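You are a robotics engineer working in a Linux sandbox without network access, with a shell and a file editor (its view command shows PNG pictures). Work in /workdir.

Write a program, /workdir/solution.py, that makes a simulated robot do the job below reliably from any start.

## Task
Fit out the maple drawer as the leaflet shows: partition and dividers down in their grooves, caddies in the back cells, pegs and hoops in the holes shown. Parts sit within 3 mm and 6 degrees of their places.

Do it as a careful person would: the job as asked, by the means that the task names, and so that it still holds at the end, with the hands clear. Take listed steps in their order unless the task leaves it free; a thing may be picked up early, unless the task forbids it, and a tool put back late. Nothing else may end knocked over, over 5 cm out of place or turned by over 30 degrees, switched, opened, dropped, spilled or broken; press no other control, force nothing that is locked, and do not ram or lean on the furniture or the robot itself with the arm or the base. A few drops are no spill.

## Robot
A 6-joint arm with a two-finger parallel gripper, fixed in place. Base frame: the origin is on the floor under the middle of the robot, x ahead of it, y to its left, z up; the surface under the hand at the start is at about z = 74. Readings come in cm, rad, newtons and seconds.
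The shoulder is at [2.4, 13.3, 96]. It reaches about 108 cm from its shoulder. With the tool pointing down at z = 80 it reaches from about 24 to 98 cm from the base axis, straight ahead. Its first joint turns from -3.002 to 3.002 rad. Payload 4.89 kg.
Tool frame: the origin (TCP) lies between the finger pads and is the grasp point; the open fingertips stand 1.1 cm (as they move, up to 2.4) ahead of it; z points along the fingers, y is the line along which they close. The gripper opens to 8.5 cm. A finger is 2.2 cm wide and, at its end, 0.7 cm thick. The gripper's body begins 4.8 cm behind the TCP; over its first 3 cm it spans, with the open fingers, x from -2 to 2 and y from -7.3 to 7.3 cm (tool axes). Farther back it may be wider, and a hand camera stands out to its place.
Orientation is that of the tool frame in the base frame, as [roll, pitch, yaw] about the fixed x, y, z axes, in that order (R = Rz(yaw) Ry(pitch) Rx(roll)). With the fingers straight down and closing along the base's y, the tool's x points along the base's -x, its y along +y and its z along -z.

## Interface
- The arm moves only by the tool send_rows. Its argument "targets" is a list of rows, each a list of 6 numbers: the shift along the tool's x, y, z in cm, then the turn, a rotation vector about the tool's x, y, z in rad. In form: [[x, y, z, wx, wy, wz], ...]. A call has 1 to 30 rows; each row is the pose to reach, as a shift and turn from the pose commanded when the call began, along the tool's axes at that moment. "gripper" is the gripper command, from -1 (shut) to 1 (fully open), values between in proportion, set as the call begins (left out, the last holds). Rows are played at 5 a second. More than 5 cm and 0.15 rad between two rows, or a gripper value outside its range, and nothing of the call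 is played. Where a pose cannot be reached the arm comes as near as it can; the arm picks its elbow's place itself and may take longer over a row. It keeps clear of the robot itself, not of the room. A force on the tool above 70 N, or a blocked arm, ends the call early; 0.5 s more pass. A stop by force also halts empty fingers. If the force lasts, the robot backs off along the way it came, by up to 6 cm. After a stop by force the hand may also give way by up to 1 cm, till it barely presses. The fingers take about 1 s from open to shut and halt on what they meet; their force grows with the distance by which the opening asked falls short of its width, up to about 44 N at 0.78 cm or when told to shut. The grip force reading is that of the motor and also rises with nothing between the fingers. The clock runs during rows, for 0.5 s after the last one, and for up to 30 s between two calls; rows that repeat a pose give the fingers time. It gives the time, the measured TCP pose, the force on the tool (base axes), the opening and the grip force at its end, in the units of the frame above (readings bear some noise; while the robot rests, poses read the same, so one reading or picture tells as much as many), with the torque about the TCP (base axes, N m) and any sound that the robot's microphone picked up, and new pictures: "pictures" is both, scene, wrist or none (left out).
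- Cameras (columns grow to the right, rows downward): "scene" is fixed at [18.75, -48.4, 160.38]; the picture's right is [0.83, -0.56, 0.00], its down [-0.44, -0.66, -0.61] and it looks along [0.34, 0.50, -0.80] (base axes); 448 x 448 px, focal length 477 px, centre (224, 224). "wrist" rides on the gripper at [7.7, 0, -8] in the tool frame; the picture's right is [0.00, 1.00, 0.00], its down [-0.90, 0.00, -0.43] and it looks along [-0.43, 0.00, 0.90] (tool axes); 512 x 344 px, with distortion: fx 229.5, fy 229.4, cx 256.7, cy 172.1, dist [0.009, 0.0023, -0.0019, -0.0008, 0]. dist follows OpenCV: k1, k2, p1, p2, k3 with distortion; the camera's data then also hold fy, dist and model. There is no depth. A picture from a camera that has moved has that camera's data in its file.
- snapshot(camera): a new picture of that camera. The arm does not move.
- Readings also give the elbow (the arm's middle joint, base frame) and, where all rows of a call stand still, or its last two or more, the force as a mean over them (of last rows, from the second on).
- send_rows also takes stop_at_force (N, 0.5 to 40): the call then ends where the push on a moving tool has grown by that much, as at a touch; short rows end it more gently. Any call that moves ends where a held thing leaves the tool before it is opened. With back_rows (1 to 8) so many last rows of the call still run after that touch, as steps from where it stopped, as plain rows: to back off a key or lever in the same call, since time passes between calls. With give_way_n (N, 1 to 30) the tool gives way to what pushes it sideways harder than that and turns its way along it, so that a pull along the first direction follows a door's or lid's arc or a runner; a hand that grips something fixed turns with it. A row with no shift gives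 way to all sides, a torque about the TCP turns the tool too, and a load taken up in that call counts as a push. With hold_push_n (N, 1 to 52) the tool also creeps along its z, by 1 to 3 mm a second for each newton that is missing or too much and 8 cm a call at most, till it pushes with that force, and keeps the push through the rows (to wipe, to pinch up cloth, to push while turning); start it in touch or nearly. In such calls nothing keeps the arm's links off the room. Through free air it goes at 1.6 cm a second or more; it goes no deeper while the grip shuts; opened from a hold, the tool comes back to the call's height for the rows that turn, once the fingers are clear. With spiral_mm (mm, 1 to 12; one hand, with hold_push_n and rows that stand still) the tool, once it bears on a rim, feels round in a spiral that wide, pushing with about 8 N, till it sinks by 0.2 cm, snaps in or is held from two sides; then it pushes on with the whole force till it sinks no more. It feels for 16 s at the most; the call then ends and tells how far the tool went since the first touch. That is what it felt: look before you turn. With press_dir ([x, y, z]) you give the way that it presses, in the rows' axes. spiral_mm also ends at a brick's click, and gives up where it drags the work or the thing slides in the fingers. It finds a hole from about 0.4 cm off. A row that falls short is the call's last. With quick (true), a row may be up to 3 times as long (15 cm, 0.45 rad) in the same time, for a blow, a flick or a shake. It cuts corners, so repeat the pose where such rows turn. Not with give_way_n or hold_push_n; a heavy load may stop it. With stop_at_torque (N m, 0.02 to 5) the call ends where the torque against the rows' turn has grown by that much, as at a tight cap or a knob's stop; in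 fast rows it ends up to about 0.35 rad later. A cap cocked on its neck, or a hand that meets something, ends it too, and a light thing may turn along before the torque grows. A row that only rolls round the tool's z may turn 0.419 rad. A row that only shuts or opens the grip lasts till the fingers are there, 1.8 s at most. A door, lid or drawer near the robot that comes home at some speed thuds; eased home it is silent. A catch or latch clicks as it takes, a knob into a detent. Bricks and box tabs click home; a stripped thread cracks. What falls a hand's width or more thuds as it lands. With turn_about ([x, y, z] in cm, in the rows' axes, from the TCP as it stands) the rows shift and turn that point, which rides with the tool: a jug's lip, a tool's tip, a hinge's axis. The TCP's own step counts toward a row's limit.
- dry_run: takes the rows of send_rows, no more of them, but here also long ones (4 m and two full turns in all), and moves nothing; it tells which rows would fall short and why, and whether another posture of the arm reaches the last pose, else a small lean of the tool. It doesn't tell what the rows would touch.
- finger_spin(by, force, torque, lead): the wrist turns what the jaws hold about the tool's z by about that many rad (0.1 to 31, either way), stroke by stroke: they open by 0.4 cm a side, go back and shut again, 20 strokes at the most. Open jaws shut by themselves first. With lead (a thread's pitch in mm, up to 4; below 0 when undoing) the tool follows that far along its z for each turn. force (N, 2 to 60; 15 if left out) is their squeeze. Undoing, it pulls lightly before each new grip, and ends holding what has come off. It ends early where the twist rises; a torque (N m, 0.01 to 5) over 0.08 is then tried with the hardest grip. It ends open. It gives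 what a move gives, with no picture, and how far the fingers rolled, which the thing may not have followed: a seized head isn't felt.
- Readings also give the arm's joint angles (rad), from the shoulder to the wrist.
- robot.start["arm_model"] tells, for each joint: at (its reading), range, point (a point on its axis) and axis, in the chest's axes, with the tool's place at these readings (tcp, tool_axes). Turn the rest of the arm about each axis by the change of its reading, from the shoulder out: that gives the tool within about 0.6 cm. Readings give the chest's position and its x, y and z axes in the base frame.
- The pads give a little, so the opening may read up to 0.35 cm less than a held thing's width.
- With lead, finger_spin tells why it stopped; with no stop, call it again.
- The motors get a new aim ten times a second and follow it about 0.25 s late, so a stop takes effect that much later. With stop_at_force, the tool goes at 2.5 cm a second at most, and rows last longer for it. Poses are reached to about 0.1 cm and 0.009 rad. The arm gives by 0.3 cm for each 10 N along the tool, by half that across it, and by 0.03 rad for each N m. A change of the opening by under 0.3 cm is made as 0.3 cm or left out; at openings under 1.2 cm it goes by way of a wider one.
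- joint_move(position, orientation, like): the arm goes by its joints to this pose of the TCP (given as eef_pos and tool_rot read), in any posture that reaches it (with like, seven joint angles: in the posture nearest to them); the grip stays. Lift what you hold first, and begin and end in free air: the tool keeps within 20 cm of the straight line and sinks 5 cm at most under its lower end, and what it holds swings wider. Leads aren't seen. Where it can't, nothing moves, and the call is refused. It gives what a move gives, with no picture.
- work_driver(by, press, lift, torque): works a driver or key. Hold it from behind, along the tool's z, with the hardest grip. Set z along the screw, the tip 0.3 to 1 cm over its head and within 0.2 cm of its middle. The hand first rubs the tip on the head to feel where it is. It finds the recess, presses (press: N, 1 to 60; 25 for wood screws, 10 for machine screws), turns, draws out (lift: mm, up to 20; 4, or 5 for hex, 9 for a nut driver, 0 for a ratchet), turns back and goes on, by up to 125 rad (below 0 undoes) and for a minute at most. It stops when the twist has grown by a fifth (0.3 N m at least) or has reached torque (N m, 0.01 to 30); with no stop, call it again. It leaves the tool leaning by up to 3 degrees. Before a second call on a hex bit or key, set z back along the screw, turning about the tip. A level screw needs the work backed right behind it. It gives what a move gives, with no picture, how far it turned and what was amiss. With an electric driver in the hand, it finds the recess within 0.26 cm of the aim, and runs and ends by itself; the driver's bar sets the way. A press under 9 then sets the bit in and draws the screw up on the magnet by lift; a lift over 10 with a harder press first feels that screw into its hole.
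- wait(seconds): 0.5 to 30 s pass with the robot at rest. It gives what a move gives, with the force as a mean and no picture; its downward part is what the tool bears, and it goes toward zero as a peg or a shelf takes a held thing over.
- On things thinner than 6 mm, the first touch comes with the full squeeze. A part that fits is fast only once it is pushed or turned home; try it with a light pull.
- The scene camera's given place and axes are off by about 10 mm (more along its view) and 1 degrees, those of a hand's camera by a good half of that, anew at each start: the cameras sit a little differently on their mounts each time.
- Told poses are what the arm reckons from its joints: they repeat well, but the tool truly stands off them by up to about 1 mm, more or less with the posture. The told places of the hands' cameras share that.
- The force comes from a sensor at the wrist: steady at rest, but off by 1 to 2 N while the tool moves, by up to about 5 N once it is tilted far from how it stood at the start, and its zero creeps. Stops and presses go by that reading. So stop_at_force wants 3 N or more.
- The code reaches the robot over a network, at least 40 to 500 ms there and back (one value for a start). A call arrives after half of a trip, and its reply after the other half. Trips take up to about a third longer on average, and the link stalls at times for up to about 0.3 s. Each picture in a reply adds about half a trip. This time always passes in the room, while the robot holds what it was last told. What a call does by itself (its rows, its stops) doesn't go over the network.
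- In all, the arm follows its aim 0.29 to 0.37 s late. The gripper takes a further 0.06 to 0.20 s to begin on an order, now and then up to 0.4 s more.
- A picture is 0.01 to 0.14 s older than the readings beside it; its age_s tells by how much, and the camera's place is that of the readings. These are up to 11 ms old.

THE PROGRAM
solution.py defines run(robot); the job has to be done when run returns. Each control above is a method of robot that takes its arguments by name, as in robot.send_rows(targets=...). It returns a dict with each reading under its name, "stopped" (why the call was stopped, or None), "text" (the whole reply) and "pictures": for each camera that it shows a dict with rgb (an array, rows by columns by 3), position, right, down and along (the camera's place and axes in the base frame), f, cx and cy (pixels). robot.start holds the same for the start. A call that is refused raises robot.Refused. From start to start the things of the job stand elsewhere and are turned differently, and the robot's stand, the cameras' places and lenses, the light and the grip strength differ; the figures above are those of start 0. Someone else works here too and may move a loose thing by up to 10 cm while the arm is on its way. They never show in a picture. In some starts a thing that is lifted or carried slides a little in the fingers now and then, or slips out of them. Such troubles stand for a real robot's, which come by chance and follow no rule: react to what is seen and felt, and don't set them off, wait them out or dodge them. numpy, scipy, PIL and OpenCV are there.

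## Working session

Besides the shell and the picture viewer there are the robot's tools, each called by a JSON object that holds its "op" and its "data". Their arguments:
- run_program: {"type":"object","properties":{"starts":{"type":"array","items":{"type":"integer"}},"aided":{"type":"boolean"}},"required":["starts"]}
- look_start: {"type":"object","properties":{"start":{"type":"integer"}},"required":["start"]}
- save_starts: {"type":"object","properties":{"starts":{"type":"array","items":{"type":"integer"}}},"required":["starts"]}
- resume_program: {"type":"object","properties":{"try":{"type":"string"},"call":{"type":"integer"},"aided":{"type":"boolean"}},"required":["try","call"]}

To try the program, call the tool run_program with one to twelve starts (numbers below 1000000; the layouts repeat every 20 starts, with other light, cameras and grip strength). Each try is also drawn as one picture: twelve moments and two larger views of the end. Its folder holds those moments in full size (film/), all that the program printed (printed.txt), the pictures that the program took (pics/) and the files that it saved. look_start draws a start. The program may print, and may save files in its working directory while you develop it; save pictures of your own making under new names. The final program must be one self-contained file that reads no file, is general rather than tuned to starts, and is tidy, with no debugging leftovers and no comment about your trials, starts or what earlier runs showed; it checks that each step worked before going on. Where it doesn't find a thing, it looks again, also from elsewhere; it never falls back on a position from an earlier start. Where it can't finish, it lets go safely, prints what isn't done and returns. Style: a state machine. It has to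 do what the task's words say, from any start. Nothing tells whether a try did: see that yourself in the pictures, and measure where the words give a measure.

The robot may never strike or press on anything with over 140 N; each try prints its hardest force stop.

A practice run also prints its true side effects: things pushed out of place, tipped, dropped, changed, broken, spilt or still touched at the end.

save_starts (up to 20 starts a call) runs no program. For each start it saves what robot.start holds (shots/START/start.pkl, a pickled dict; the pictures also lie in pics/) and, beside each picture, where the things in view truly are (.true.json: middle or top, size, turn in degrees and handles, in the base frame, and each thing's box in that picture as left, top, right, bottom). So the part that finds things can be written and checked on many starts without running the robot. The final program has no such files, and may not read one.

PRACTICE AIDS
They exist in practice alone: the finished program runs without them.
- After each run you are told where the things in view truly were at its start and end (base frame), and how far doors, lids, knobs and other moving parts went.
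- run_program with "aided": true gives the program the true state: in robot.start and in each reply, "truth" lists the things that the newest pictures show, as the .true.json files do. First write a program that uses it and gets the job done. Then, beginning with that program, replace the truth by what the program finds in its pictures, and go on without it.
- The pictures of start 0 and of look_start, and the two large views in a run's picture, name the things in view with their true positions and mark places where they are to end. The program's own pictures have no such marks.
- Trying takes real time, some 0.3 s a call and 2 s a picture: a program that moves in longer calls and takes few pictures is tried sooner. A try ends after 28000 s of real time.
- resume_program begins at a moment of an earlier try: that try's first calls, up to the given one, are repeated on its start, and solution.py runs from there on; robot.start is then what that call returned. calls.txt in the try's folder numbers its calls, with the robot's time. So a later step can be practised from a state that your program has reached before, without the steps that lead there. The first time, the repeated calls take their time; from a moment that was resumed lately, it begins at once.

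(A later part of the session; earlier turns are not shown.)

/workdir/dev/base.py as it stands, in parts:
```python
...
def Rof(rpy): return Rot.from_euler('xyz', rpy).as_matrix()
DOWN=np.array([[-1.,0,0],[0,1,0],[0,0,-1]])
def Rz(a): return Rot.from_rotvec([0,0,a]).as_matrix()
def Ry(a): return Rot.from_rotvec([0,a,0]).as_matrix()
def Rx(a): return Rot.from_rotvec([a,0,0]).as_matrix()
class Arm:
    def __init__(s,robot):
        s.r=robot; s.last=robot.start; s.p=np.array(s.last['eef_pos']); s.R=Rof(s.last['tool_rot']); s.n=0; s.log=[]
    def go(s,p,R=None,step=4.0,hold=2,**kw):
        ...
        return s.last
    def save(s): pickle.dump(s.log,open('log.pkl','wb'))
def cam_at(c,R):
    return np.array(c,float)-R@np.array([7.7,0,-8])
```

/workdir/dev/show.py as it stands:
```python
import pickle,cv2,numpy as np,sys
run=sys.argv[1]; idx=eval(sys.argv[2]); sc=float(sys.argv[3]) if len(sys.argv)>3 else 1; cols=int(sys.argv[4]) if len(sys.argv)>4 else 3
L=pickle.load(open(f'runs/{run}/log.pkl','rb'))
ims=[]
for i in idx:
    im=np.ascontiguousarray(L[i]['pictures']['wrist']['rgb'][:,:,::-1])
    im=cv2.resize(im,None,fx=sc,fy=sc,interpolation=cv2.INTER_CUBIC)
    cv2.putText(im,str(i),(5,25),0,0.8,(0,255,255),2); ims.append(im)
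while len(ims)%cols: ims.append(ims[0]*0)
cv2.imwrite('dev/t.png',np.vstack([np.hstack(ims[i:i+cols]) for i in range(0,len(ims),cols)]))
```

View /workdir/dev/t.png

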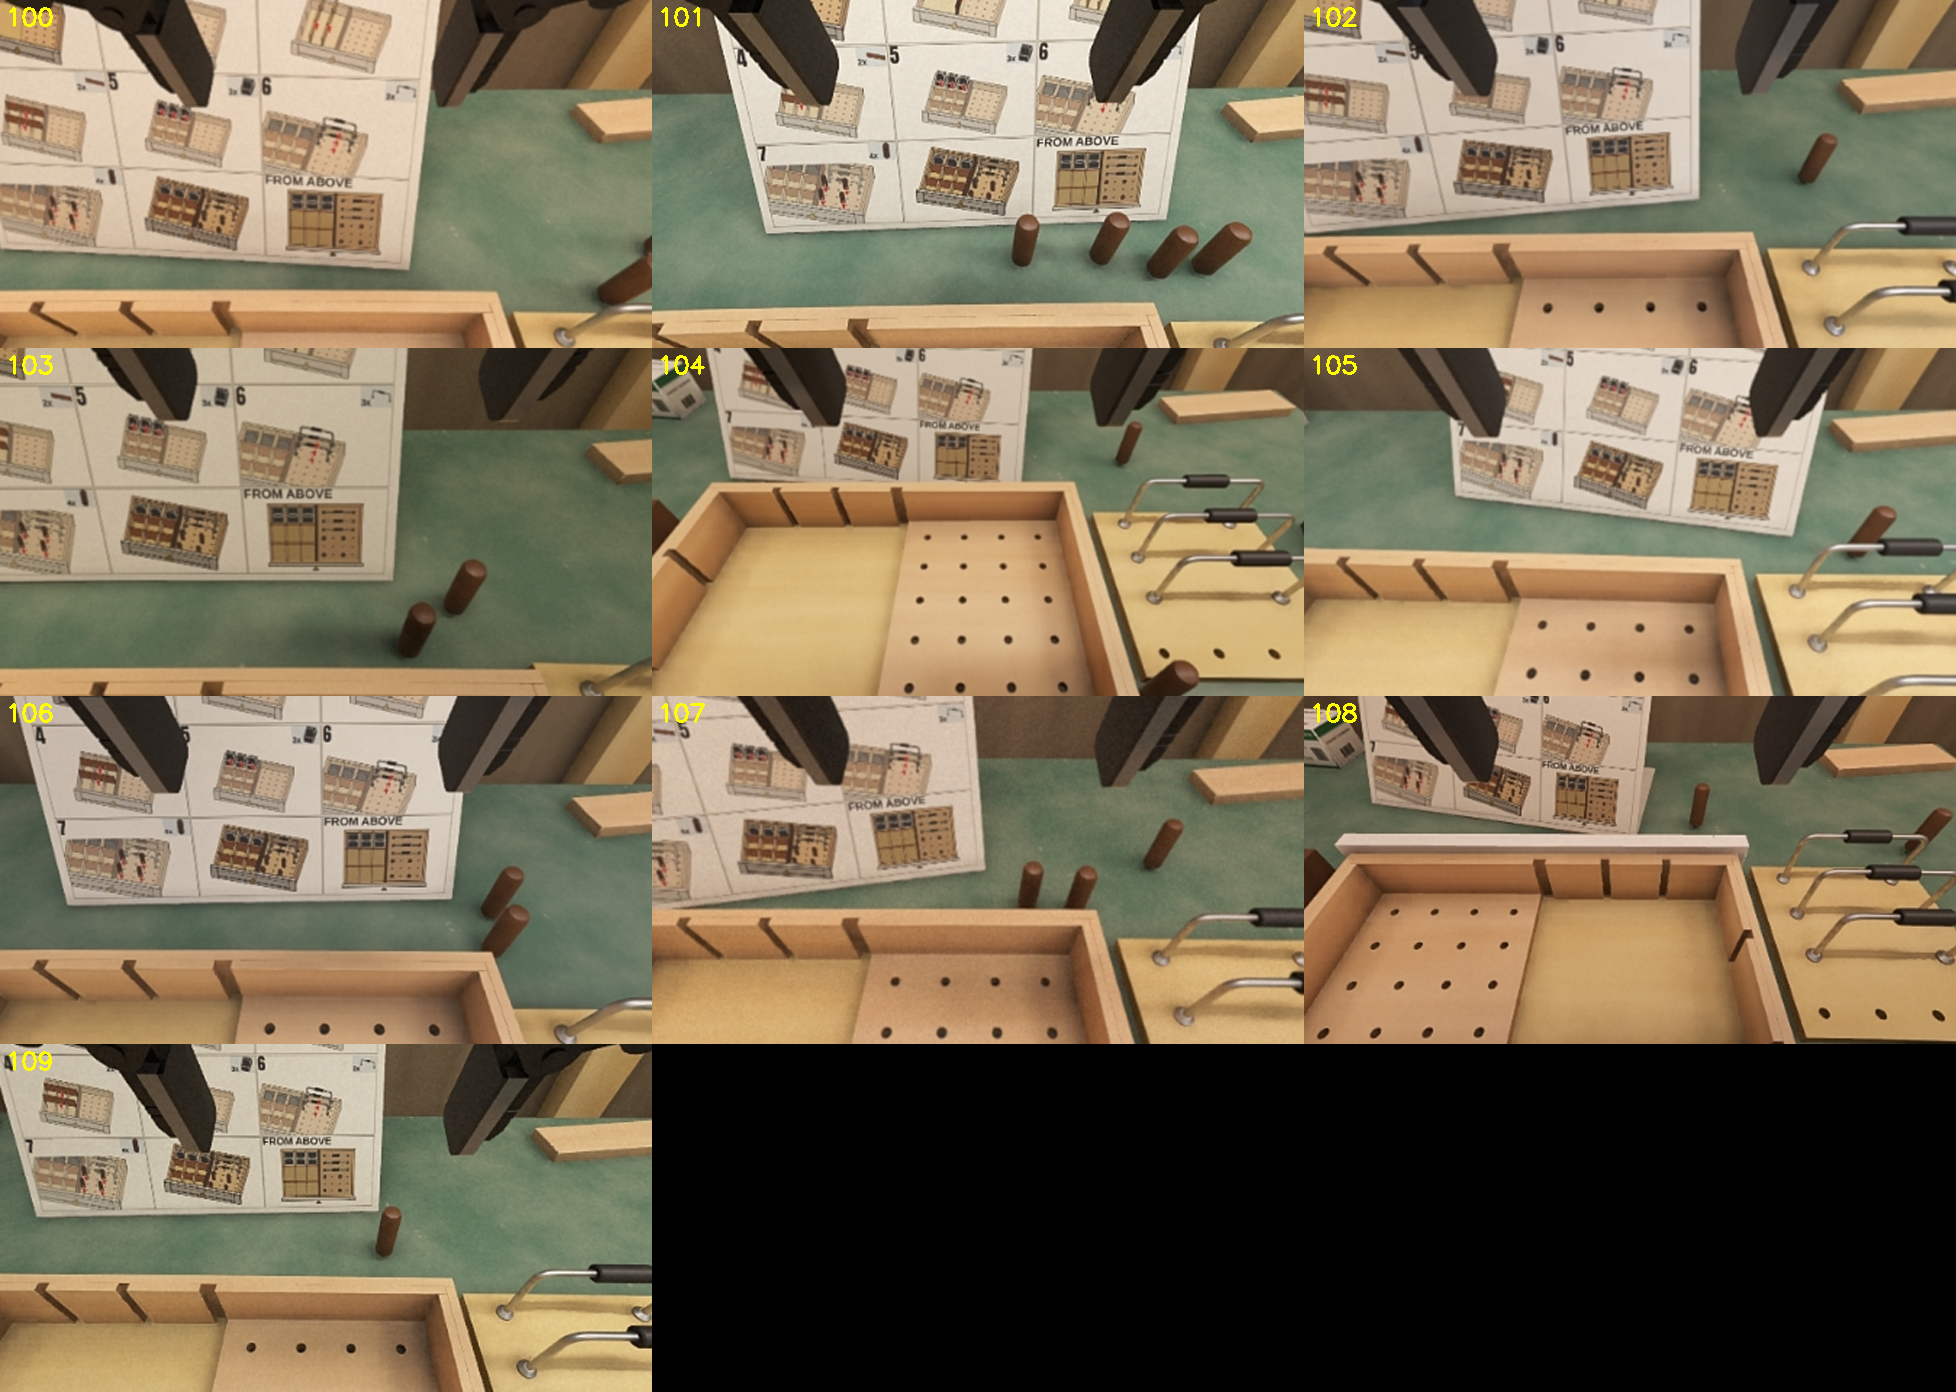

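```bash
cd /workdir; python3 -c "
import pickle,cv2,numpy as np
ims=[]
cs={100:(335,222),101:(1100,178),102:(1632,160),103:(315,535),104:(966,456),105:(1736,485),106:(386,857),107:(914,837),108:(1584,797),109:(318,1175)}
for k,s in enumerate(range(100,110)):
    L=pickle.load(open(f'runs/005_start{s}/log.pkl','rb'))
    im=np.ascontiguousarray(L[5]['pictures']['wrist']['rgb'][::-1,::-1,::-1])
    x,y=cs[s]; x=int((x-652*(k%3))/1.45+30); y=int((y-348*(k//3))/1.45+60)
    im=cv2.resize(im[y-28:y+28,x-40:x+40],None,fx=4.5,fy=4.5,interpolation=cv2.INTER_CUBIC)
    ims.append(im)
cv2.imwrite('dev/t.png',np.vstack([np.hstack(ims[i:i+5]) for i in (0,5)]))
"
cat > dev/kin.py <<'E'
import numpy as np, pickle
from scipy.spatial.transform import Rotation as Rot
d=pickle.load(open('shots/0/start.pkl','rb')); M=d['arm_model']
def fk(q,M=M):
    T=np.eye(4); pts=[]
    for i in range(7):
        ax=np.array(M['axis'][i]); p=np.array(M['point'][i])
        pts.append(T[:3,:3]@p+T[:3,3])
        if not ax.any(): continue
        R=Rot.from_rotvec(ax/np.linalg.norm(ax)*(q[i]-M['at'][i])).as_matrix()
        A=np.eye(4);A[:3,:3]=R;A[:3,3]=p-R@p; T=T@A
    return T[:3,:3]@M['tcp']+T[:3,3], T[:3,:3]@np.array(M['tool_axes']).T, np.array(pts)
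if __name__=='__main__':
    np.set_printoptions(precision=2,suppress=True)
    for q in ([0,0,0,0,0,0,0],[0,0,0,np.pi/2,np.pi/2,np.pi/2,0],[-0.541, 1.072, 0.0, 0.051, 0.867, 1.726, -0.522]):
        print(*fk(q),sep='\n')
E
python3 dev/kin.py
```

```text
[16.01 37.61 81.7 ]
[[-1. -0.  0.]
 [ 0. -0.  1.]
 [-0.  1.  0.]]
[[ 6.    0.    0.  ]
 [ 6.   13.8   0.  ]
 [ 6.   13.8   0.  ]
 [ 6.01  0.7  42.5 ]
 [ 6.01  0.7  81.7 ]
 [ 6.   13.4  81.7 ]
 [16.01 23.4  81.7 ]]
[55.2  13.4  18.29]
[[-1. -0. -0.]
 [-0.  1.  0.]
 [ 0.  0. -1.]]
[[ 6.    0.    0.  ]
 [ 6.   13.8   0.  ]
 [ 6.   13.8   0.  ]
 [ 6.01  0.7  42.5 ]
 [45.21  0.7  42.49]
 [45.2  13.4  42.49]
 [55.2  13.4  32.5 ]]
[ 76.35 -31.01  11.63]
[[-0.96 -0.   -0.29]
 [-0.    1.   -0.  ]
 [ 0.29 -0.   -0.96]]
[[  6.     0.     0.  ]
 [ 13.11  11.83   0.  ]
 [ 13.11  11.83   0.  ]
 [ 38.35 -18.63  20.33]
 [ 68.65 -36.83  37.29]
 [ 75.18 -25.93  37.3 ]
 [ 80.54 -30.95  25.21]]
```

View /workdir/dev/t.png

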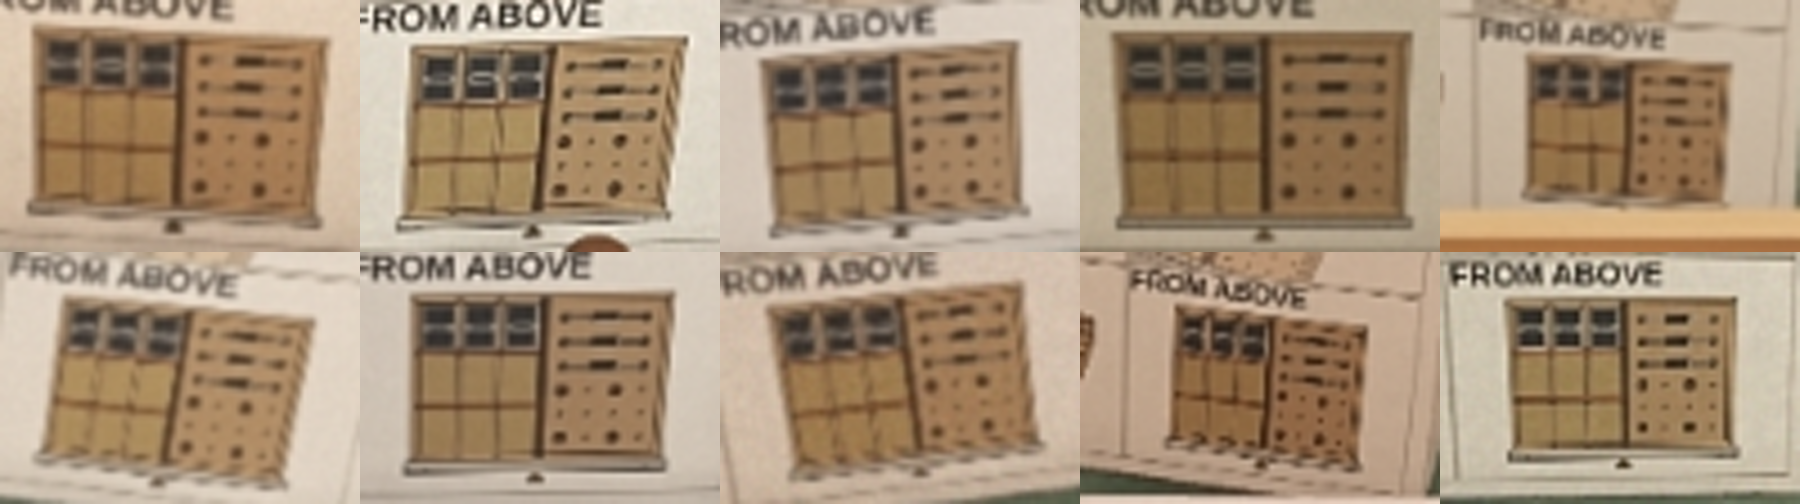

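```bash
cd /workdir; cat dev/base.py | sed 's/^        print(.go.*$/        s.all.append((p,R,{k:v for k,v in s.last.items() if k!="pictures"}))/; s/s.log=\[\]/s.log=[]; s.all=[]/; s/def save(s): /def save(s): pickle.dump(s.all,open("all.pkl","wb")); /' > dev/base2.py; cat dev/base2.py > solution.py; cat >> solution.py <<'E'
def view(a,target,dist,yaw,pitch,roll=0,pics='wrist'):
    R=Rz(yaw)@Ry(pitch)@Rx(roll)@DOWN
    ax=R@np.array([-0.30,0,0.954])
    c=np.array(target)-dist*ax
    p=cam_at(c,R)
    a.go(p,R,pictures=pics,hold=3)
def run(robot):
    a=Arm(robot)
    H=[52.5,5.5,76]
    a.go([50,10,100],DOWN)
    for yaw,pitch,roll,d in [(0,0.3,0,27),(0,-0.2,0,27),(0.8,0.2,0,27),(1.57,0,0,25),(1.57,0.5,0,27),(2.4,0.2,0,27),(3.0,0.2,0,27),(1.57,0.2,0.4,27),(0,0.2,0.4,30),(0,0.2,-0.4,30),(-0.8,0.2,0,35),(-1.57,0.0,0,25),(-1.57,0.45,0,22),(0,0.2,0,22)]:
        view(a,H,d,yaw,pitch,roll)
    for t,yaw,pitch in [([62,22,80],0,0.445),([43,22,80],0,0.445),([52,32,80],1.57,0.445),([52,45,80],1.57,0.445),([52,55,80],1.57,0.445),([52,58,78],1.57,0.9),([52,43,78],1.57,0.8)]:
        view(a,t,20,yaw,pitch)
    a.go([50,25,100],DOWN)
    p=np.array([52,22,88.]); a.go(p,DOWN)
    for k in range(8): a.go(p+[0.03*(k+1),0,0],DOWN,hold=1)
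    for k in range(8): a.go(p+[0.24-0.03*(k+1),0,0],DOWN,hold=1)
    for k in range(6): a.go(p+[0,0.03*(k+1),0],DOWN,hold=1)
    for k in range(6): a.go(p,Rz(0.001*(k+1))@DOWN,hold=1)
    for k in range(6): a.go(p,Rz(0.006-0.001*(k+1))@DOWN,hold=1)
    for k in range(6): a.go(p,Ry(0.001*(k+1))@DOWN,hold=1)
    for k in range(8): a.go(p-[0,0,k+1],DOWN,hold=1)
    a.go(p,DOWN)
    a.go([40,-10,105],DOWN)
    a.go([35,-25,125],Rz(-0.6)@DOWN,pictures='both')
    for g in (0.5,0,-0.3,-0.6,-0.8,-1): a.go(a.p,gripper=g,hold=4,pictures='both')
    a.go(a.p,Rz(0.97)@DOWN,pictures='both')
    a.go(a.p,gripper=1,hold=5,pictures='both')
    a.save()
E
```

```text
(no output)
```

{"op": "run_program", "data": {"starts": [0]}}

```text
start 0: the program ran to its end; ended at 159 s after 83 calls; force stops 1, the hardest at 70 N; side effects: none; picture: runs/006_start0/film.png
truly, at the start (base frame, cm): maple drawer box middle [51.6, 15.0, 78.3], turned -90.0 degrees; grooved partition middle [52.5, 41.1, 77.8], turned 0.0 degrees; long divider middle [52.5, 45.3, 77.6], turned 0.0 degrees; cross divider middle [52.5, 53.7, 77.6], turned 0.0 degrees; long divider middle [52.5, 49.5, 77.6], turned 0.0 degrees; cross divider middle [52.5, 57.9, 77.6], turned 0.0 degrees; plate peg middle [32.7, 2.1, 77.7], turned -155.0 degrees; plate peg middle [74.6, -26.0, 77.7], turned 91.0 degrees; plate peg middle [69.8, -18.7, 77.7], turned -12.0 degrees; plate peg middle [57.9, -33.3, 75.0], turned -1.0 degrees; lid hoop middle [56.0, -19.0, 79.1], turned -90.0 degrees; lid hoop middle [61.0, -19.0, 79.1], turned -90.0 degrees; lid hoop middle [66.0, -19.0, 79.1], turned -90.0 degrees; lift-out caddy middle [37.9, -11.5, 77.7], turned -95.0 degrees; lift-out caddy middle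 [41.4, -18.9, 77.7], turned -89.0 degrees; lift-out caddy middle [42.2, -30.1, 77.7], turned -111.0 degrees
truly, at the end (base frame, cm): maple drawer box middle [51.6, 15.0, 78.3], turned -90.0 degrees; grooved partition middle [52.5, 41.1, 77.8], turned 0.0 degrees; long divider middle [52.5, 45.3, 77.6], turned 0.0 degrees; cross divider middle [52.5, 53.7, 77.6], turned 0.0 degrees; long divider middle [52.5, 49.5, 77.6], turned 0.0 degrees; cross divider middle [52.5, 57.9, 77.6], turned 0.0 degrees; plate peg middle [32.7, 2.1, 77.7], turned -155.0 degrees; plate peg middle [74.6, -26.0, 77.7], turned 91.0 degrees; plate peg middle [69.8, -18.7, 77.7], turned -12.0 degrees; plate peg middle [57.9, -33.3, 75.0], turned -1.0 degrees; lid hoop middle [56.0, -19.0, 79.1], turned -90.0 degrees; lid hoop middle [61.0, -19.0, 79.1], turned -90.0 degrees; lid hoop middle [66.0, -19.0, 79.1], turned -90.0 degrees; lift-out caddy middle [37.9, -11.5, 77.7], turned -95.0 degrees; lift-out caddy middle [41.4, -18.9, 77.7], turned -89.0 degrees; lift-out caddy middle [42.2, -30.1, 77.7], turned -111.0 degrees
```

```bash
cd /workdir; cat > dev/a1.py <<'E'
import sys; sys.path.insert(0,'dev')
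from base import *
np.set_printoptions(precision=2,suppress=True,linewidth=200)
A=pickle.load(open('runs/006_start0/all.pkl','rb'))
for i,(p,R,r) in enumerate(A):
    e=np.array(r['eef_pos'])-p; w=Rot.from_matrix(Rof(r['tool_rot'])@R.T).as_rotvec()*1000
    print(i,p,e,w.round(0),r['wrist_force'],r['width'],(r['stopped'] or '')[:80], [k for k in r if 'reach' in k] or '')
E
python3 dev/a1.py
```

```text
0 [ 50.  10. 100.] [ 0.01 -0.04 -0.01] [0. 0. 1.] [-0.7, 0.7, -0.3] 8.53  
1 [57.37  5.5  93.08] [-0.01  0.   -0.02] [ 3. -1.  1.] [-1.6, -0.7, 0.5] 8.53  
2 [48.58  5.5  93.32] [-0.    0.01 -0.02] [ 0.  3. -0.] [1.3, 0.4, -0.3] 8.53  
3 [54.68  7.75 93.48] [-0.   -0.03 -0.  ] [3. 2. 2.] [-0.9, -1.4, 0.0] 8.53  
4 [52.5   5.7  91.85] [ 0.01  0.06 -0.04] [ 2. -2. -2.] [0.2, 0.3, 0.5] 8.53  
5 [52.51 13.66 91.78] [ 0.   -0.06  0.03] [ 1.  1. -0.] [0.2, -2.7, -0.9] 8.53  
6 [50.19  7.62 93.48] [0.05 0.   0.01] [ 2. -0. -1.] [0.2, -0.2, -0.5] 8.53  
7 [49.4   5.94 93.48] [ 0.17  0.36 -0.  ] [ -0.   1. -95.] [0.5, 0.7, -0.7] 8.53  ['out of reach, approached as far as the arm can']
8 [59.42  8.35 92.11] [ 0.3  -0.61  0.02] [ -4.   2. -99.] [-1.7, -2.1, -0.1] 8.53  
9 [55.   -2.53 94.87] [-0.65 -0.13  0.04] [ -2.   1. -97.] [-0.7, 1.4, 0.2] 8.53  
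10 [55.   13.53 94.87] [ 0.85 -0.18 -0.06] [  0.  -4. -96.] [-0.8, -3.2, 0.0] 8.53  
11 [ 54.1    3.85 101.44] [-0.06 -0.04  0.04] [ -6.   2. -95.] [-0.7, -0.1, 0.1] 8.53  
12 [52.5   5.3  91.85] [0.09 0.05 0.  ] [ -2.   2. -94.] [0.0, -0.8, 0.3] 8.53  
13 [52.51 -1.14 87.22] [-0.57  0.08  0.07] [ -3.  -1. -96.] [0.0, 2.3, 0.4] 8.53  
14 [56.16  5.5  88.51] [ 0.04 -0.31 -0.01] [  -1.    4. -101.] [-1.1, -1.0, 0.3] 8.53  
15 [68.3  22.   89.27] [ 1.58 -1.54 -0.09] [ -5.   0. -97.] [-1.9, -1.4, 0.8] 8.53  
16 [49.3  22.   89.27] [ 1.67  0.26 -0.06] [ -5.   0. -97.] [-1.7, -1.1, 0.9] 8.53  
17 [52.01 38.3  89.27] [ 3.2  -0.03 -0.11] [ -5.   3. -99.] [0.1, -2.7, -1.1] 8.53  
18 [52.01 51.3  89.27] [ 4.48 -0.1  -0.16] [  -5.    3. -100.] [0.1, -2.8, -0.3] 8.53  
19 [52.01 61.3  89.27] [ 5.42 -0.17 -0.16] [ -3.   2. -98.] [0.1, -2.3, -0.6] 8.53  
20 [52.01 67.74 83.56] [ 5.52 -6.03  4.99] [415. -19. -95.] [0.1, -2.7, -0.4] 8.53  ['out of reach, approached as far as the arm can']
21 [52.01 52.13 84.5 ] [ 4.03 -5.11 -1.28] [419. -22. -93.] [-0.2, -1.4, -0.5] 8.53  
22 [ 50.  25. 100.] [  1.01  -8.64 -13.63] [416. -15. -95.] [-0.3, 2.2, 0.1] 8.53  
23 [52. 22. 88.] [ 0.45 -4.72 -8.95] [407. -10. -98.] [0.1, 1.1, 2.9] 8.56 stopped in row 5: the force on the tool passed its limit at 70 N (the readings a 
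24 [52.03 22.   88.  ] [-0.04  0.02 -0.01] [-2. -2.  7.] [-0.2, -0.2, -0.3] 8.53  
25 [52.06 22.   88.  ] [-0.05  0.01  0.  ] [-2. -0.  7.] [-0.1, 0.0, -0.2] 8.53  
26 [52.09 22.   88.  ] [-0.09  0.01  0.  ] [-2. -0.  7.] [-0.3, -0.3, 0.2] 8.53  
27 [52.12 22.   88.  ] [-0.11  0.01  0.  ] [-2. -0.  7.] [-0.2, 0.0, 0.1] 8.53  
28 [52.15 22.   88.  ] [0.01 0.03 0.  ] [-2. -0.  7.] [-0.4, 0.2, 0.1] 8.53  
29 [52.18 22.   88.  ] [-0.02  0.03  0.  ] [-2. -0.  7.] [-0.8, 0.4, 0.6] 8.53  
30 [52.21 22.   88.  ] [-0.05  0.03  0.  ] [-2. -0.  7.] [-0.4, 0.3, 0.9] 8.53  
31 [52.24 22.   88.  ] [-0.08  0.03  0.  ] [-2. -0.  7.] [-0.3, 0.4, 0.4] 8.53  
32 [52.21 22.   88.  ] [-0.05  0.02  0.  ] [-2. -0.  7.] [-0.5, 0.0, 0.4] 8.53  
33 [52.18 22.   88.  ] [-0.02  0.02  0.  ] [-2. -0.  7.] [-0.4, 0.3, 0.5] 8.53  
34 [52.15 22.   88.  ] [0.01 0.03 0.  ] [-2. -0.  7.] [-0.6, 0.3, 0.4] 8.53  
35 [52.12 22.   88.  ] [0.04 0.03 0.  ] [-2. -0.  7.] [-0.4, -0.1, 0.4] 8.53  
36 [52.09 22.   88.  ] [-0.08  0.    0.  ] [-2. -0.  7.] [-0.4, 0.2, 0.3] 8.53  
37 [52.06 22.   88.  ] [-0.05  0.    0.  ] [-2. -0.  7.] [-0.2, 0.0, 0.2] 8.53  
38 [52.03 22.   88.  ] [-0.02  0.    0.  ] [-2. -0.  7.] [0.1, 0.2, 0.4] 8.53  
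39 [52. 22. 88.] [0.01 0.   0.  ] [-2. -0.  7.] [-0.2, 0.0, 0.7] 8.53  
40 [52.   22.03 88.  ] [-0.07  0.02 -0.01] [-2. -0.  7.] [0.0, 0.0, 0.3] 8.53  
41 [52.   22.06 88.  ] [-0.06 -0.02 -0.01] [-2. -0.  7.] [-0.2, -0.1, 0.5] 8.53  
42 [52.   22.09 88.  ] [-0.01  0.06 -0.01] [-2. -0.  7.] [-0.1, -0.3, 0.0] 8.53  
43 [52.   22.12 88.  ] [-0.01  0.03 -0.01] [-2. -0.  7.] [-0.7, -0.3, 0.3] 8.53  
44 [52.   22.15 88.  ] [-0.01  0.   -0.01] [-2. -0.  7.] [-0.1, -0.5, -0.1] 8.53  
45 [52.   22.18 88.  ] [-0.01 -0.03 -0.01] [-2. -0.  7.] [-0.2, -0.4, 0.1] 8.53  
46 [52. 22. 88.] [-0.06  0.06 -0.01] [-2. -0.  6.] [-0.2, -0.1, -0.2] 8.53  
47 [52. 22. 88.] [-0.06  0.06 -0.01] [-2. -0.  5.] [-0.4, -0.4, 0.1] 8.53  
48 [52. 22. 88.] [-0.06  0.06 -0.01] [-2. -0.  4.] [-0.1, -0.2, -0.1] 8.53  
49 [52. 22. 88.] [-0.06  0.06 -0.01] [-2. -0.  3.] [0.0, -0.3, 0.4] 8.53  
50 [52. 22. 88.] [-0.06  0.06 -0.01] [-2. -0.  2.] [-0.2, -0.1, 0.2] 8.53  
51 [52. 22. 88.] [-0.06  0.06 -0.01] [-2. -0.  1.] [0.0, -0.2, 0.1] 8.53  
52 [52. 22. 88.] [-0.06  0.06 -0.01] [-2. -0.  2.] [-0.3, 0.1, 0.0] 8.53  
53 [52. 22. 88.] [-0.06  0.06 -0.01] [-2. -0.  3.] [-0.2, -0.1, 0.3] 8.53  
54 [52. 22. 88.] [-0.06  0.06 -0.01] [-2. -0.  4.] [-0.2, -0.1, 0.2] 8.53  
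55 [52. 22. 88.] [-0.06  0.06 -0.01] [-2. -0.  5.] [-0.1, -0.2, -0.1] 8.53  
56 [52. 22. 88.] [-0.06  0.06 -0.01] [-2. -0.  6.] [-0.4, -0.1, 0.4] 8.53  
57 [52. 22. 88.] [-0.06  0.06 -0.01] [-2. -0.  7.] [-0.3, -0.2, 0.0] 8.53  
58 [52. 22. 88.] [-0.06  0.06 -0.01] [-2. -1.  7.] [-0.2, -0.1, 0.3] 8.53  
59 [52. 22. 88.] [-0.06  0.06 -0.01] [-2. -2.  7.] [-0.3, -0.2, 0.2] 8.53  
60 [52. 22. 88.] [-0.06  0.06 -0.01] [4. 4. 8.] [-0.7, 0.0, 0.3] 8.53  
61 [52. 22. 88.] [-0.06  0.06 -0.01] [4. 3. 8.] [-0.6, -0.1, 0.2] 8.53  
62 [52. 22. 88.] [-0.05  0.06 -0.01] [4. 2. 8.] [-0.3, -0.2, 0.3] 8.53  
63 [52. 22. 88.] [-0.05  0.06 -0.01] [4. 1. 8.] [-0.3, -0.3, 0.2] 8.53  
64 [52. 22. 87.] [-0.05  0.04  0.02] [4. 7. 8.] [-0.1, -0.1, 0.5] 8.53  
65 [52. 22. 86.] [-0.03  0.04 -0.05] [4. 7. 8.] [-0.1, 0.2, 0.8] 8.53  
66 [52. 22. 85.] [-0.02  0.04  0.02] [4. 7. 8.] [-0.3, 0.0, 0.5] 8.53  
67 [52. 22. 84.] [-0.04  0.04 -0.03] [4. 7. 8.] [-0.5, -0.3, 0.3] 8.53  
68 [52. 22. 83.] [-0.04  0.05 -0.02] [4. 7. 8.] [-0.2, -0.4, 0.6] 8.53  
69 [52. 22. 82.] [-0.03  0.05  0.  ] [4. 7. 8.] [-0.4, -0.2, 0.6] 8.53  
70 [52. 22. 81.] [-0.02  0.05 -0.01] [4. 7. 8.] [-0.2, 0.5, 0.6] 8.53  
71 [52. 22. 80.] [-0.03  0.03 -0.03] [4. 7. 8.] [0.1, 0.3, 0.6] 8.53  
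72 [52. 22. 88.] [-0.05  0.05 -0.06] [4. 7. 8.] [-0.5, -0.2, -0.3] 8.53  
73 [ 40. -10. 105.] [ 0.09 -0.03 -0.13] [ 4.  3. -1.] [-0.5, 0.4, 0.2] 8.53  
74 [ 35. -25. 125.] [ 0.16 -0.11 -0.18] [ 1. -1.  8.] [0.0, 0.4, 0.2] 8.53  
75 [ 35. -25. 125.] [ 0.16 -0.09 -0.08] [ 1. -1. -1.] [-0.1, -0.3, 0.0] 6.45  
76 [ 35. -25. 125.] [ 0.16 -0.09 -0.08] [ 1. -1. -1.] [-0.2, 0.1, 0.1] 4.25  
77 [ 35. -25. 125.] [ 0.16 -0.09 -0.08] [ 1. -1. -1.] [-0.2, -0.1, 0.0] 3.04  
78 [ 35. -25. 125.] [ 0.16 -0.09 -0.08] [ 1. -1. -1.] [-0.4, 0.0, 0.3] 1.71  
79 [ 35. -25. 125.] [ 0.16 -0.09 -0.08] [ 1. -1. -1.] [0.0, 0.1, 0.1] 0.84  
80 [ 35. -25. 125.] [ 0.16 -0.09 -0.08] [ 1. -1. -1.] [-0.1, -0.1, 0.0] 0.0  
81 [ 35. -25. 125.] [ 0.17 -0.08 -0.09] [4. 2. 6.] [-0.4, -0.1, 0.3] 0.0  
82 [ 35. -25. 125.] [ 0.17 -0.08 -0.09] [4. 2. 6.] [0.0, -0.1, 0.2] 8.53  
```

```bash
cd /workdir; cat > dev/a1.py <<'E'
import sys; sys.path.insert(0,'dev')
from base import *
from kin import fk
np.set_printoptions(precision=3,suppress=True,linewidth=200)
A=pickle.load(open('runs/006_start0/all.pkl','rb'))
last=None
for i,(p,R,r) in enumerate(A):
    if i>=23 and r['joint angles']!=last: print(i,r['joint angles'],r['eef_pos'],r['tool_rot'])
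    last=r['joint angles']
print(A[23][2]['text'])
print(A[7][2]['text'])
import glob
Q=[np.array(r['joint angles']) for p,R,r in A]
for f in glob.glob('runs/005*/log.pkl')+['runs/004_start0/log.pkl']:
    pass
L=pickle.load(open('runs/004_start0/log.pkl','rb'))
Q+= [np.array(r['joint angles']) for r in L]
Q=np.unique(np.array(Q),axis=0)
for j in (0,1,3,4,5,6):
    q=np.unique(Q[:,j]); st=np.arange(0.0015,0.02,0.000002)
    sc=np.abs(np.exp(2j*np.pi*q[None]/st[:,None]).mean(1)); k=sc.argmax(); print(j,len(q),st[k],sc[k])
E
python3 dev/a1.py
```

```text
23 [-0.126, 0.367, 0.0, 2.264, 2.606, 1.164, -0.03] [52.45, 17.28, 79.05] [2.735, -0.01, 3.044]
24 [0.182, 0.22, 0.0, 2.053, 2.272, 1.573, 0.175] [51.99, 22.02, 87.99] [-3.14, 0.002, -3.135]
28 [0.182, 0.222, 0.0, 2.049, 2.271, 1.573, 0.175] [52.16, 22.03, 88.0] [-3.14, 0.0, -3.135]
36 [0.182, 0.22, 0.0, 2.053, 2.272, 1.573, 0.175] [52.01, 22.0, 88.0] [-3.14, 0.0, -3.135]
40 [0.182, 0.218, 0.0, 2.054, 2.272, 1.573, 0.175] [51.93, 22.05, 87.99] [-3.14, 0.0, -3.135]
42 [0.183, 0.22, 0.0, 2.051, 2.272, 1.573, 0.176] [51.99, 22.15, 87.99] [-3.14, 0.0, -3.135]
46 [0.182, 0.218, 0.0, 2.054, 2.272, 1.573, 0.175] [51.94, 22.06, 87.99] [-3.14, 0.0, -3.135]
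60 [0.178, 0.22, 0.0, 2.049, 2.264, 1.566, 0.173] [51.94, 22.06, 87.99] [3.138, -0.007, -3.134]
61 [0.18, 0.22, 0.0, 2.051, 2.264, 1.566, 0.173] [51.94, 22.06, 87.99] [3.138, -0.007, -3.134]
64 [0.18, 0.237, 0.0, 2.059, 2.292, 1.566, 0.173] [51.95, 22.04, 87.02] [3.138, -0.007, -3.134]
65 [0.178, 0.257, 0.0, 2.07, 2.321, 1.566, 0.173] [51.97, 22.04, 85.95] [3.138, -0.007, -3.134]
66 [0.18, 0.274, 0.0, 2.079, 2.347, 1.566, 0.173] [51.98, 22.04, 85.02] [3.138, -0.007, -3.134]
67 [0.18, 0.293, 0.0, 2.089, 2.377, 1.566, 0.173] [51.96, 22.04, 83.97] [3.138, -0.007, -3.134]
68 [0.18, 0.314, 0.0, 2.096, 2.405, 1.566, 0.173] [51.96, 22.05, 82.98] [3.138, -0.007, -3.134]
69 [0.18, 0.333, 0.0, 2.103, 2.433, 1.566, 0.173] [51.97, 22.05, 82.0] [3.138, -0.007, -3.134]
70 [0.18, 0.356, 0.0, 2.11, 2.461, 1.566, 0.173] [51.98, 22.05, 80.99] [3.138, -0.007, -3.134]
71 [0.18, 0.377, 0.0, 2.117, 2.489, 1.566, 0.173] [51.97, 22.03, 79.97] [3.138, -0.007, -3.134]
72 [0.18, 0.22, 0.0, 2.051, 2.265, 1.566, 0.173] [51.95, 22.05, 87.94] [3.138, -0.007, -3.134]
73 [-0.674, -0.377, 0.0, 2.112, 1.73, 1.571, -0.674] [40.09, -10.03, 104.87] [3.138, -0.003, 3.141]
74 [-1.068, -0.269, 0.0, 1.527, 1.258, 1.569, -0.476] [35.16, -25.11, 124.82] [3.14, 0.0, 2.55]
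75 [-1.068, -0.267, 0.0, 1.524, 1.255, 1.569, -0.468] [35.16, -25.09, 124.92] [3.14, 0.0, 2.541]
81 [-1.066, -0.264, 0.0, 1.52, 1.253, 1.571, -2.042] [35.17, -25.08, 124.91] [3.138, 0.002, -2.166]
82 [-1.066, -0.265, 0.0, 1.52, 1.251, 1.571, -2.042] [35.17, -25.08, 124.91] [3.138, 0.002, -2.166]
clock: 66.6
eef_pos: [52.45, 17.28, 79.05]
tool_rot: [2.735, -0.01, 3.044]
wrist_force: [0.1, 1.1, 2.9]
wrist_torque: [-0.42, -0.03, 0.02]
width: 8.56
gripper_force: 0.7
joint angles: [-0.126, 0.367, 0.0, 2.264, 2.606, 1.164, -0.03]
elbow: [21.2, -1.2, 135.7]
joints allow a turn about the tool's z of: [2.967, -2.967]
chest position: [-0.01, -0.0, 96.02]
chest axes: [[1.0, 0.0, 0.0], [0.0, 1.0, 0.0001], [0.0, -0.0001, 1.0]]
stops so far: 1, the hardest at 70 N
stopped in row 5: the force on the tool passed its limit at 70 N (the readings are from after the stop); the commanded pose is now the measured one
clock: 19.8
eef_pos: [49.57, 6.3, 93.48]
tool_rot: [-3.142, -0.199, -0.237]
wrist_force: [0.5, 0.7, -0.7]
wrist_torque: [-0.09, 0.05, -0.03]
width: 8.53
gripper_force: 0.1
joint angles: [-0.157, -0.099, 0.0, 2.3, 2.398, 1.587, -3.063]
elbow: [1.92, 1.4, 138.3]
out of reach, approached as far as the arm can: row 5 (row 5: joint 6 at its end (1 is at the shoulder); short by 0.4 cm and 0.105 rad)
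joints allow a turn about the tool's z of: [6.109, 0.0]
chest position: [-0.01, 0.01, 96.02]
chest axes: [[1.0, 0.0, 0.0], [0.0, 1.0, 0.0], [0.0, 0.0, 1.0]]
0 48 0.001746000000000006 0.5728132949957554
1 55 0.0023420000000000203 0.61262392578744
3 54 0.0023420000000000203 0.5711732814827735
4 56 0.001746000000000006 0.5034468189346679
5 40 0.001746000000000006 0.4790438865976457
6 47 0.0023420000000000203 0.4066281572398809
```

```bash
cd /workdir; cat > dev/cal0.py <<'E'
import sys; sys.path.insert(0,'dev')
from base import *
from scipy.optimize import least_squares
from scipy import ndimage as ndi
np.set_printoptions(precision=3,suppress=True,linewidth=200)
def holes(rgb):
    g=rgb.astype(np.float32).mean(2)
    bg=cv2.morphologyEx(cv2.GaussianBlur(g,(0,0),1.0),cv2.MORPH_CLOSE,cv2.getStructuringElement(cv2.MORPH_ELLIPSE,(21,21)))
    d=1-g/np.maximum(bg,1)
    lab,n=ndi.label(d>0.3); out=[]
    for i,sl in enumerate(ndi.find_objects(lab),1):
        m=lab[sl]==i; a=m.sum()
        if a<6 or a>250: continue
        y0,y1,x0,x1=sl[0].start-2,sl[0].stop+2,sl[1].start-2,sl[1].stop+2
        if y0<0 or x0<0 or y1>g.shape[0] or x1>g.shape[1]: continue
        w=d[y0:y1,x0:x1]; w=np.clip((w-0.15)/(0.7*w.max()-0.15+1e-6),0,1)
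        if w[0].max()>.3 or w[-1].max()>.3 or w[:,0].max()>.3 or w[:,-1].max()>.3: continue
        yy,xx=np.mgrid[y0:y1,x0:x1]
        out.append([(w*xx).sum()/w.sum(),(w*yy).sum()/w.sum(),w.sum()])
    return np.array(out).reshape(-1,3)
def camRT(pic,c):
    R=np.array([pic['right'],pic['down'],pic['along']]).T
    u,_,vt=np.linalg.svd(R); R=u@vt
    return R@Rot.from_rotvec(c[3:6]).as_matrix(), np.array(pic['position'])+R@c[:3]
def proj(pic,c,X):
    R,t=camRT(pic,c); P=(np.asarray(X,float)-t)@R; x=P[...,0]/P[...,2]; y=P[...,1]/P[...,2]
    k1,k2,p1,p2,k3=pic['dist']; r2=x*x+y*y; s=1+k1*r2+k2*r2*r2
    fs=1+(c[6] if len(c)>6 else 0); du,dv=(c[7:9] if len(c)>7 else (0,0))
    return np.stack([pic['cx']+du+fs*pic['f']*(x*s+2*p1*x*y+p2*(r2+2*x*x)),pic['cy']+dv+fs*pic['fy']*(y*s+p1*(r2+2*y*y)+2*p2*x*y)],-1)
def rayc(pic,c,uv):
    K=np.array([[pic['f'],0,pic['cx']],[0,pic['fy'],pic['cy']],[0,0,1]])
    uv=np.array(uv,float).reshape(-1,1,2)
    if len(c)>7: K[0,2]+=c[7];K[1,2]+=c[8];K[0,0]*=1+c[6];K[1,1]*=1+c[6]
    n=cv2.undistortPoints(uv,K,np.array(pic['dist']))[:,0]
    R,t=camRT(pic,c); return t,np.c_[n,np.ones(len(n))]@R.T
def onz(pic,c,uv,z):
    t,r=rayc(pic,c,uv); return t+r*((z-t[2])/r[:,2:])
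def grid(d,px=4.3,py=4.0):
    i,j=np.mgrid[0:6,0:4]; L=np.stack([(i.ravel()-2.5)*py,(j.ravel()-1.5)*px,0*i.ravel()],1)
    return L@Rz(d[3]).T+d[:3]
if __name__=='__main__':
    L=pickle.load(open('runs/006_start0/log.pkl','rb'))[:14]+pickle.load(open('runs/004_start0/log.pkl','rb'))[:3]
    P=[l['pictures']['wrist'] for l in L]; H=[holes(p['rgb']) for p in P]
    X=onz(P[0],np.zeros(6),H[0][:,:2],76); print(X[(abs(X[:,0]-52)<13)&(abs(X[:,1]-5)<9)][:8])
    G=grid(np.array([52.5,5,76,0])); obs=[]
    for k,(p,h) in enumerate(zip(P,H)):
        X=onz(p,np.zeros(6),h[:,:2],76); D=np.linalg.norm(G[:,None]-X[None],axis=2)
        m=np.where(D.min(1)<1.6)[0]; obs.append((m,h[D.argmin(1)[m]]))
    for nc in (6,7,9):
        def res(x): 
            G=grid(x[:4],x[4],x[5]); return np.concatenate([(proj(p,x[6:],G[m])-h[:,:2]).ravel() for p,(m,h) in zip(P,obs)])
        s=least_squares(res,np.r_[52.5,5,76,0,4.3,4,np.zeros(nc)],loss='soft_l1',f_scale=0.3); x=s.x; print(x, np.median(abs(s.fun)))
    G=grid(x[:4],x[4],x[5])
    for p,(m,h) in zip(P,obs):
        e=onz(p,x[6:],h[:,:2],x[2])-G[m]; print(len(m),np.median(e,0)[:2],e.std(0)[:2])
    np.save('dev/c0.npy',x)
E
python3 dev/cal0.py
```

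```text
[[43.917 -0.841 76.   ]
 [43.904  3.415 76.   ]
 [43.894  7.688 76.   ]
 [43.877 11.978 76.   ]
 [47.885 -0.86  76.   ]
 [47.88   3.411 76.   ]
 [47.871  7.69  76.   ]
 [47.863 11.978 76.   ]]
[53.512  4.977 76.226 -0.     4.301  4.002 -0.327 -0.24  -0.431  0.002 -0.009 -0.001] 0.06287604345315856
[53.512  4.977 76.226 -0.     4.301  4.002 -0.328 -0.239 -0.418  0.002 -0.009 -0.001 -0.001] 0.06359588497454638
[53.51   4.977 76.225 -0.     4.3    4.001 -0.354 -0.245 -0.397  0.002 -0.009 -0.001 -0.001 -0.349 -0.069] 0.060620425038749204
24 [-0.015  0.004] [0.006 0.005]
3 [-0.008  0.002] [0.005 0.002]
24 [0.015 0.007] [0.007 0.006]
24 [ 0.005 -0.01 ] [0.006 0.01 ]
24 [0.004 0.004] [0.007 0.007]
24 [ 0.001 -0.007] [0.008 0.008]
24 [-0.004 -0.018] [0.007 0.011]
23 [0.013 0.039] [0.006 0.008]Traceback (most recent call last):
  File "/workdir/dev/cal0.py", line 55, in <module>
    e=onz(p,x[6:],h[:,:2],x[2])-G[m]; print(len(m),np.median(e,0)[:2],e.std(0)[:2])
      ~~~^^^^^^^^^^^^^^^^^^^^^^
  File "/workdir/dev/cal0.py", line 37, in onz
    t,r=rayc(pic,c,uv); return t+r*((z-t[2])/r[:,2:])
        ~~~~^^^^^^^^^^
  File "/workdir/dev/cal0.py", line 34, in rayc
    n=cv2.undistortPoints(uv,K,np.array(pic['dist']))[:,0]
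      ~~~~~~~~~~~~~~~~~~~^^^^^^^^^^^^^^^^^^^^^^^^^^^^
cv2.error: OpenCV(4.12.0) /io/opencv/modules/calib3d/src/undistort.dispatch.cpp:347: error: (-215:Assertion failed) CV_IS_MAT(_src) && CV_IS_MAT(_dst) && (_src->rows == 1 || _src->cols == 1) && (_dst->rows == 1 || _dst->cols == 1) && _src->cols + _src->rows - 1 == _dst->rows + _dst->cols - 1 && (CV_MAT_TYPE(_src->type) == CV_32FC2 || CV_MAT_TYPE(_src->type) == CV_64FC2) && (CV_MAT_TYPE(_dst->type) == CV_32FC2 || CV_MAT_TYPE(_dst->type) == CV_64FC2) in function 'cvUndistortPointsInternal'
```

```bash
cd /workdir; cat > dev/m1.py <<'E'
from cal0 import *
x=np.load('dev/c0.npy'); c=x[6:]
A=[l['pictures']['wrist'] for l in pickle.load(open('runs/004_start0/log.pkl','rb'))]
B=[l['pictures']['wrist'] for l in pickle.load(open('runs/006_start0/log.pkl','rb'))]
def sample(p,X):
    uv=proj(p,c,X).astype(np.float32)
    return cv2.remap(p['rgb'],uv[...,0],uv[...,1],cv2.INTER_CUBIC)
def sweep(ps,xr,yr,zs):
    xx,yy=np.meshgrid(np.arange(*xr,0.03),np.arange(*yr,0.03)); out=[]
    for z in zs:
        I=[sample(p,np.stack([xx,yy,z+0*xx],-1)).astype(float).mean(2) for p in ps]
        I=[(i-i.mean())/i.std() for i in I]; out.append(np.mean([np.mean(I[0]*i) for i in I[1:]]))
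    k=int(np.argmax(out)); return zs[k],out[k]
def edges(p,a,b,z,across=0.15,th=6):
    a=np.array(a,float);b=np.array(b,float); n=int(np.linalg.norm(b-a)/0.01); t=np.linspace(0,1,n); d=(b-a)/np.linalg.norm(b-a); nn=np.array([-d[1],d[0]])
    S=a+t[None,:,None]*(b-a)+np.linspace(-across,across,9)[:,None,None]*nn
    I=sample(p,np.dstack([S,np.full(S.shape[:2],z)])).astype(float).mean(0)
    g=np.linalg.norm(ndi.gaussian_filter1d(I,4,axis=0,order=1),axis=1)*10
    k=[i for i in range(1,n-1) if g[i]>g[i-1] and g[i]>=g[i+1] and g[i]>th and g[i]==g[max(0,i-15):i+15].max()]
    ax=int(abs(d[1])>abs(d[0]))
    return [round(float((a+t[i]*(b-a))[ax]),2) for i in k]
if __name__=='__main__':
    print('wall top',sweep([A[4],A[3],B[16]],(47,51),(33.9,35.2),np.arange(80,83,0.05)))
    for z in (80.9,81.0,81.2,81.4):
        print(z,'outer y+',edges(A[4],(52,33),(52,37),z),edges(A[5],(50,33),(50,37),z),edges(A[1],(47,33),(47,37),z))
E
python3 dev/m1.py; python3 dev/show.py 006_start0 "[1,8,9,14,15,16,17,18,19]" 1.1 3
```

```text
Traceback (most recent call last):
  File "/workdir/dev/m1.py", line 2, in <module>
    x=np.load('dev/c0.npy'); c=x[6:]
FileNotFoundError: [Errno 2] No such file or directory: 'dev/c0.npy'
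```

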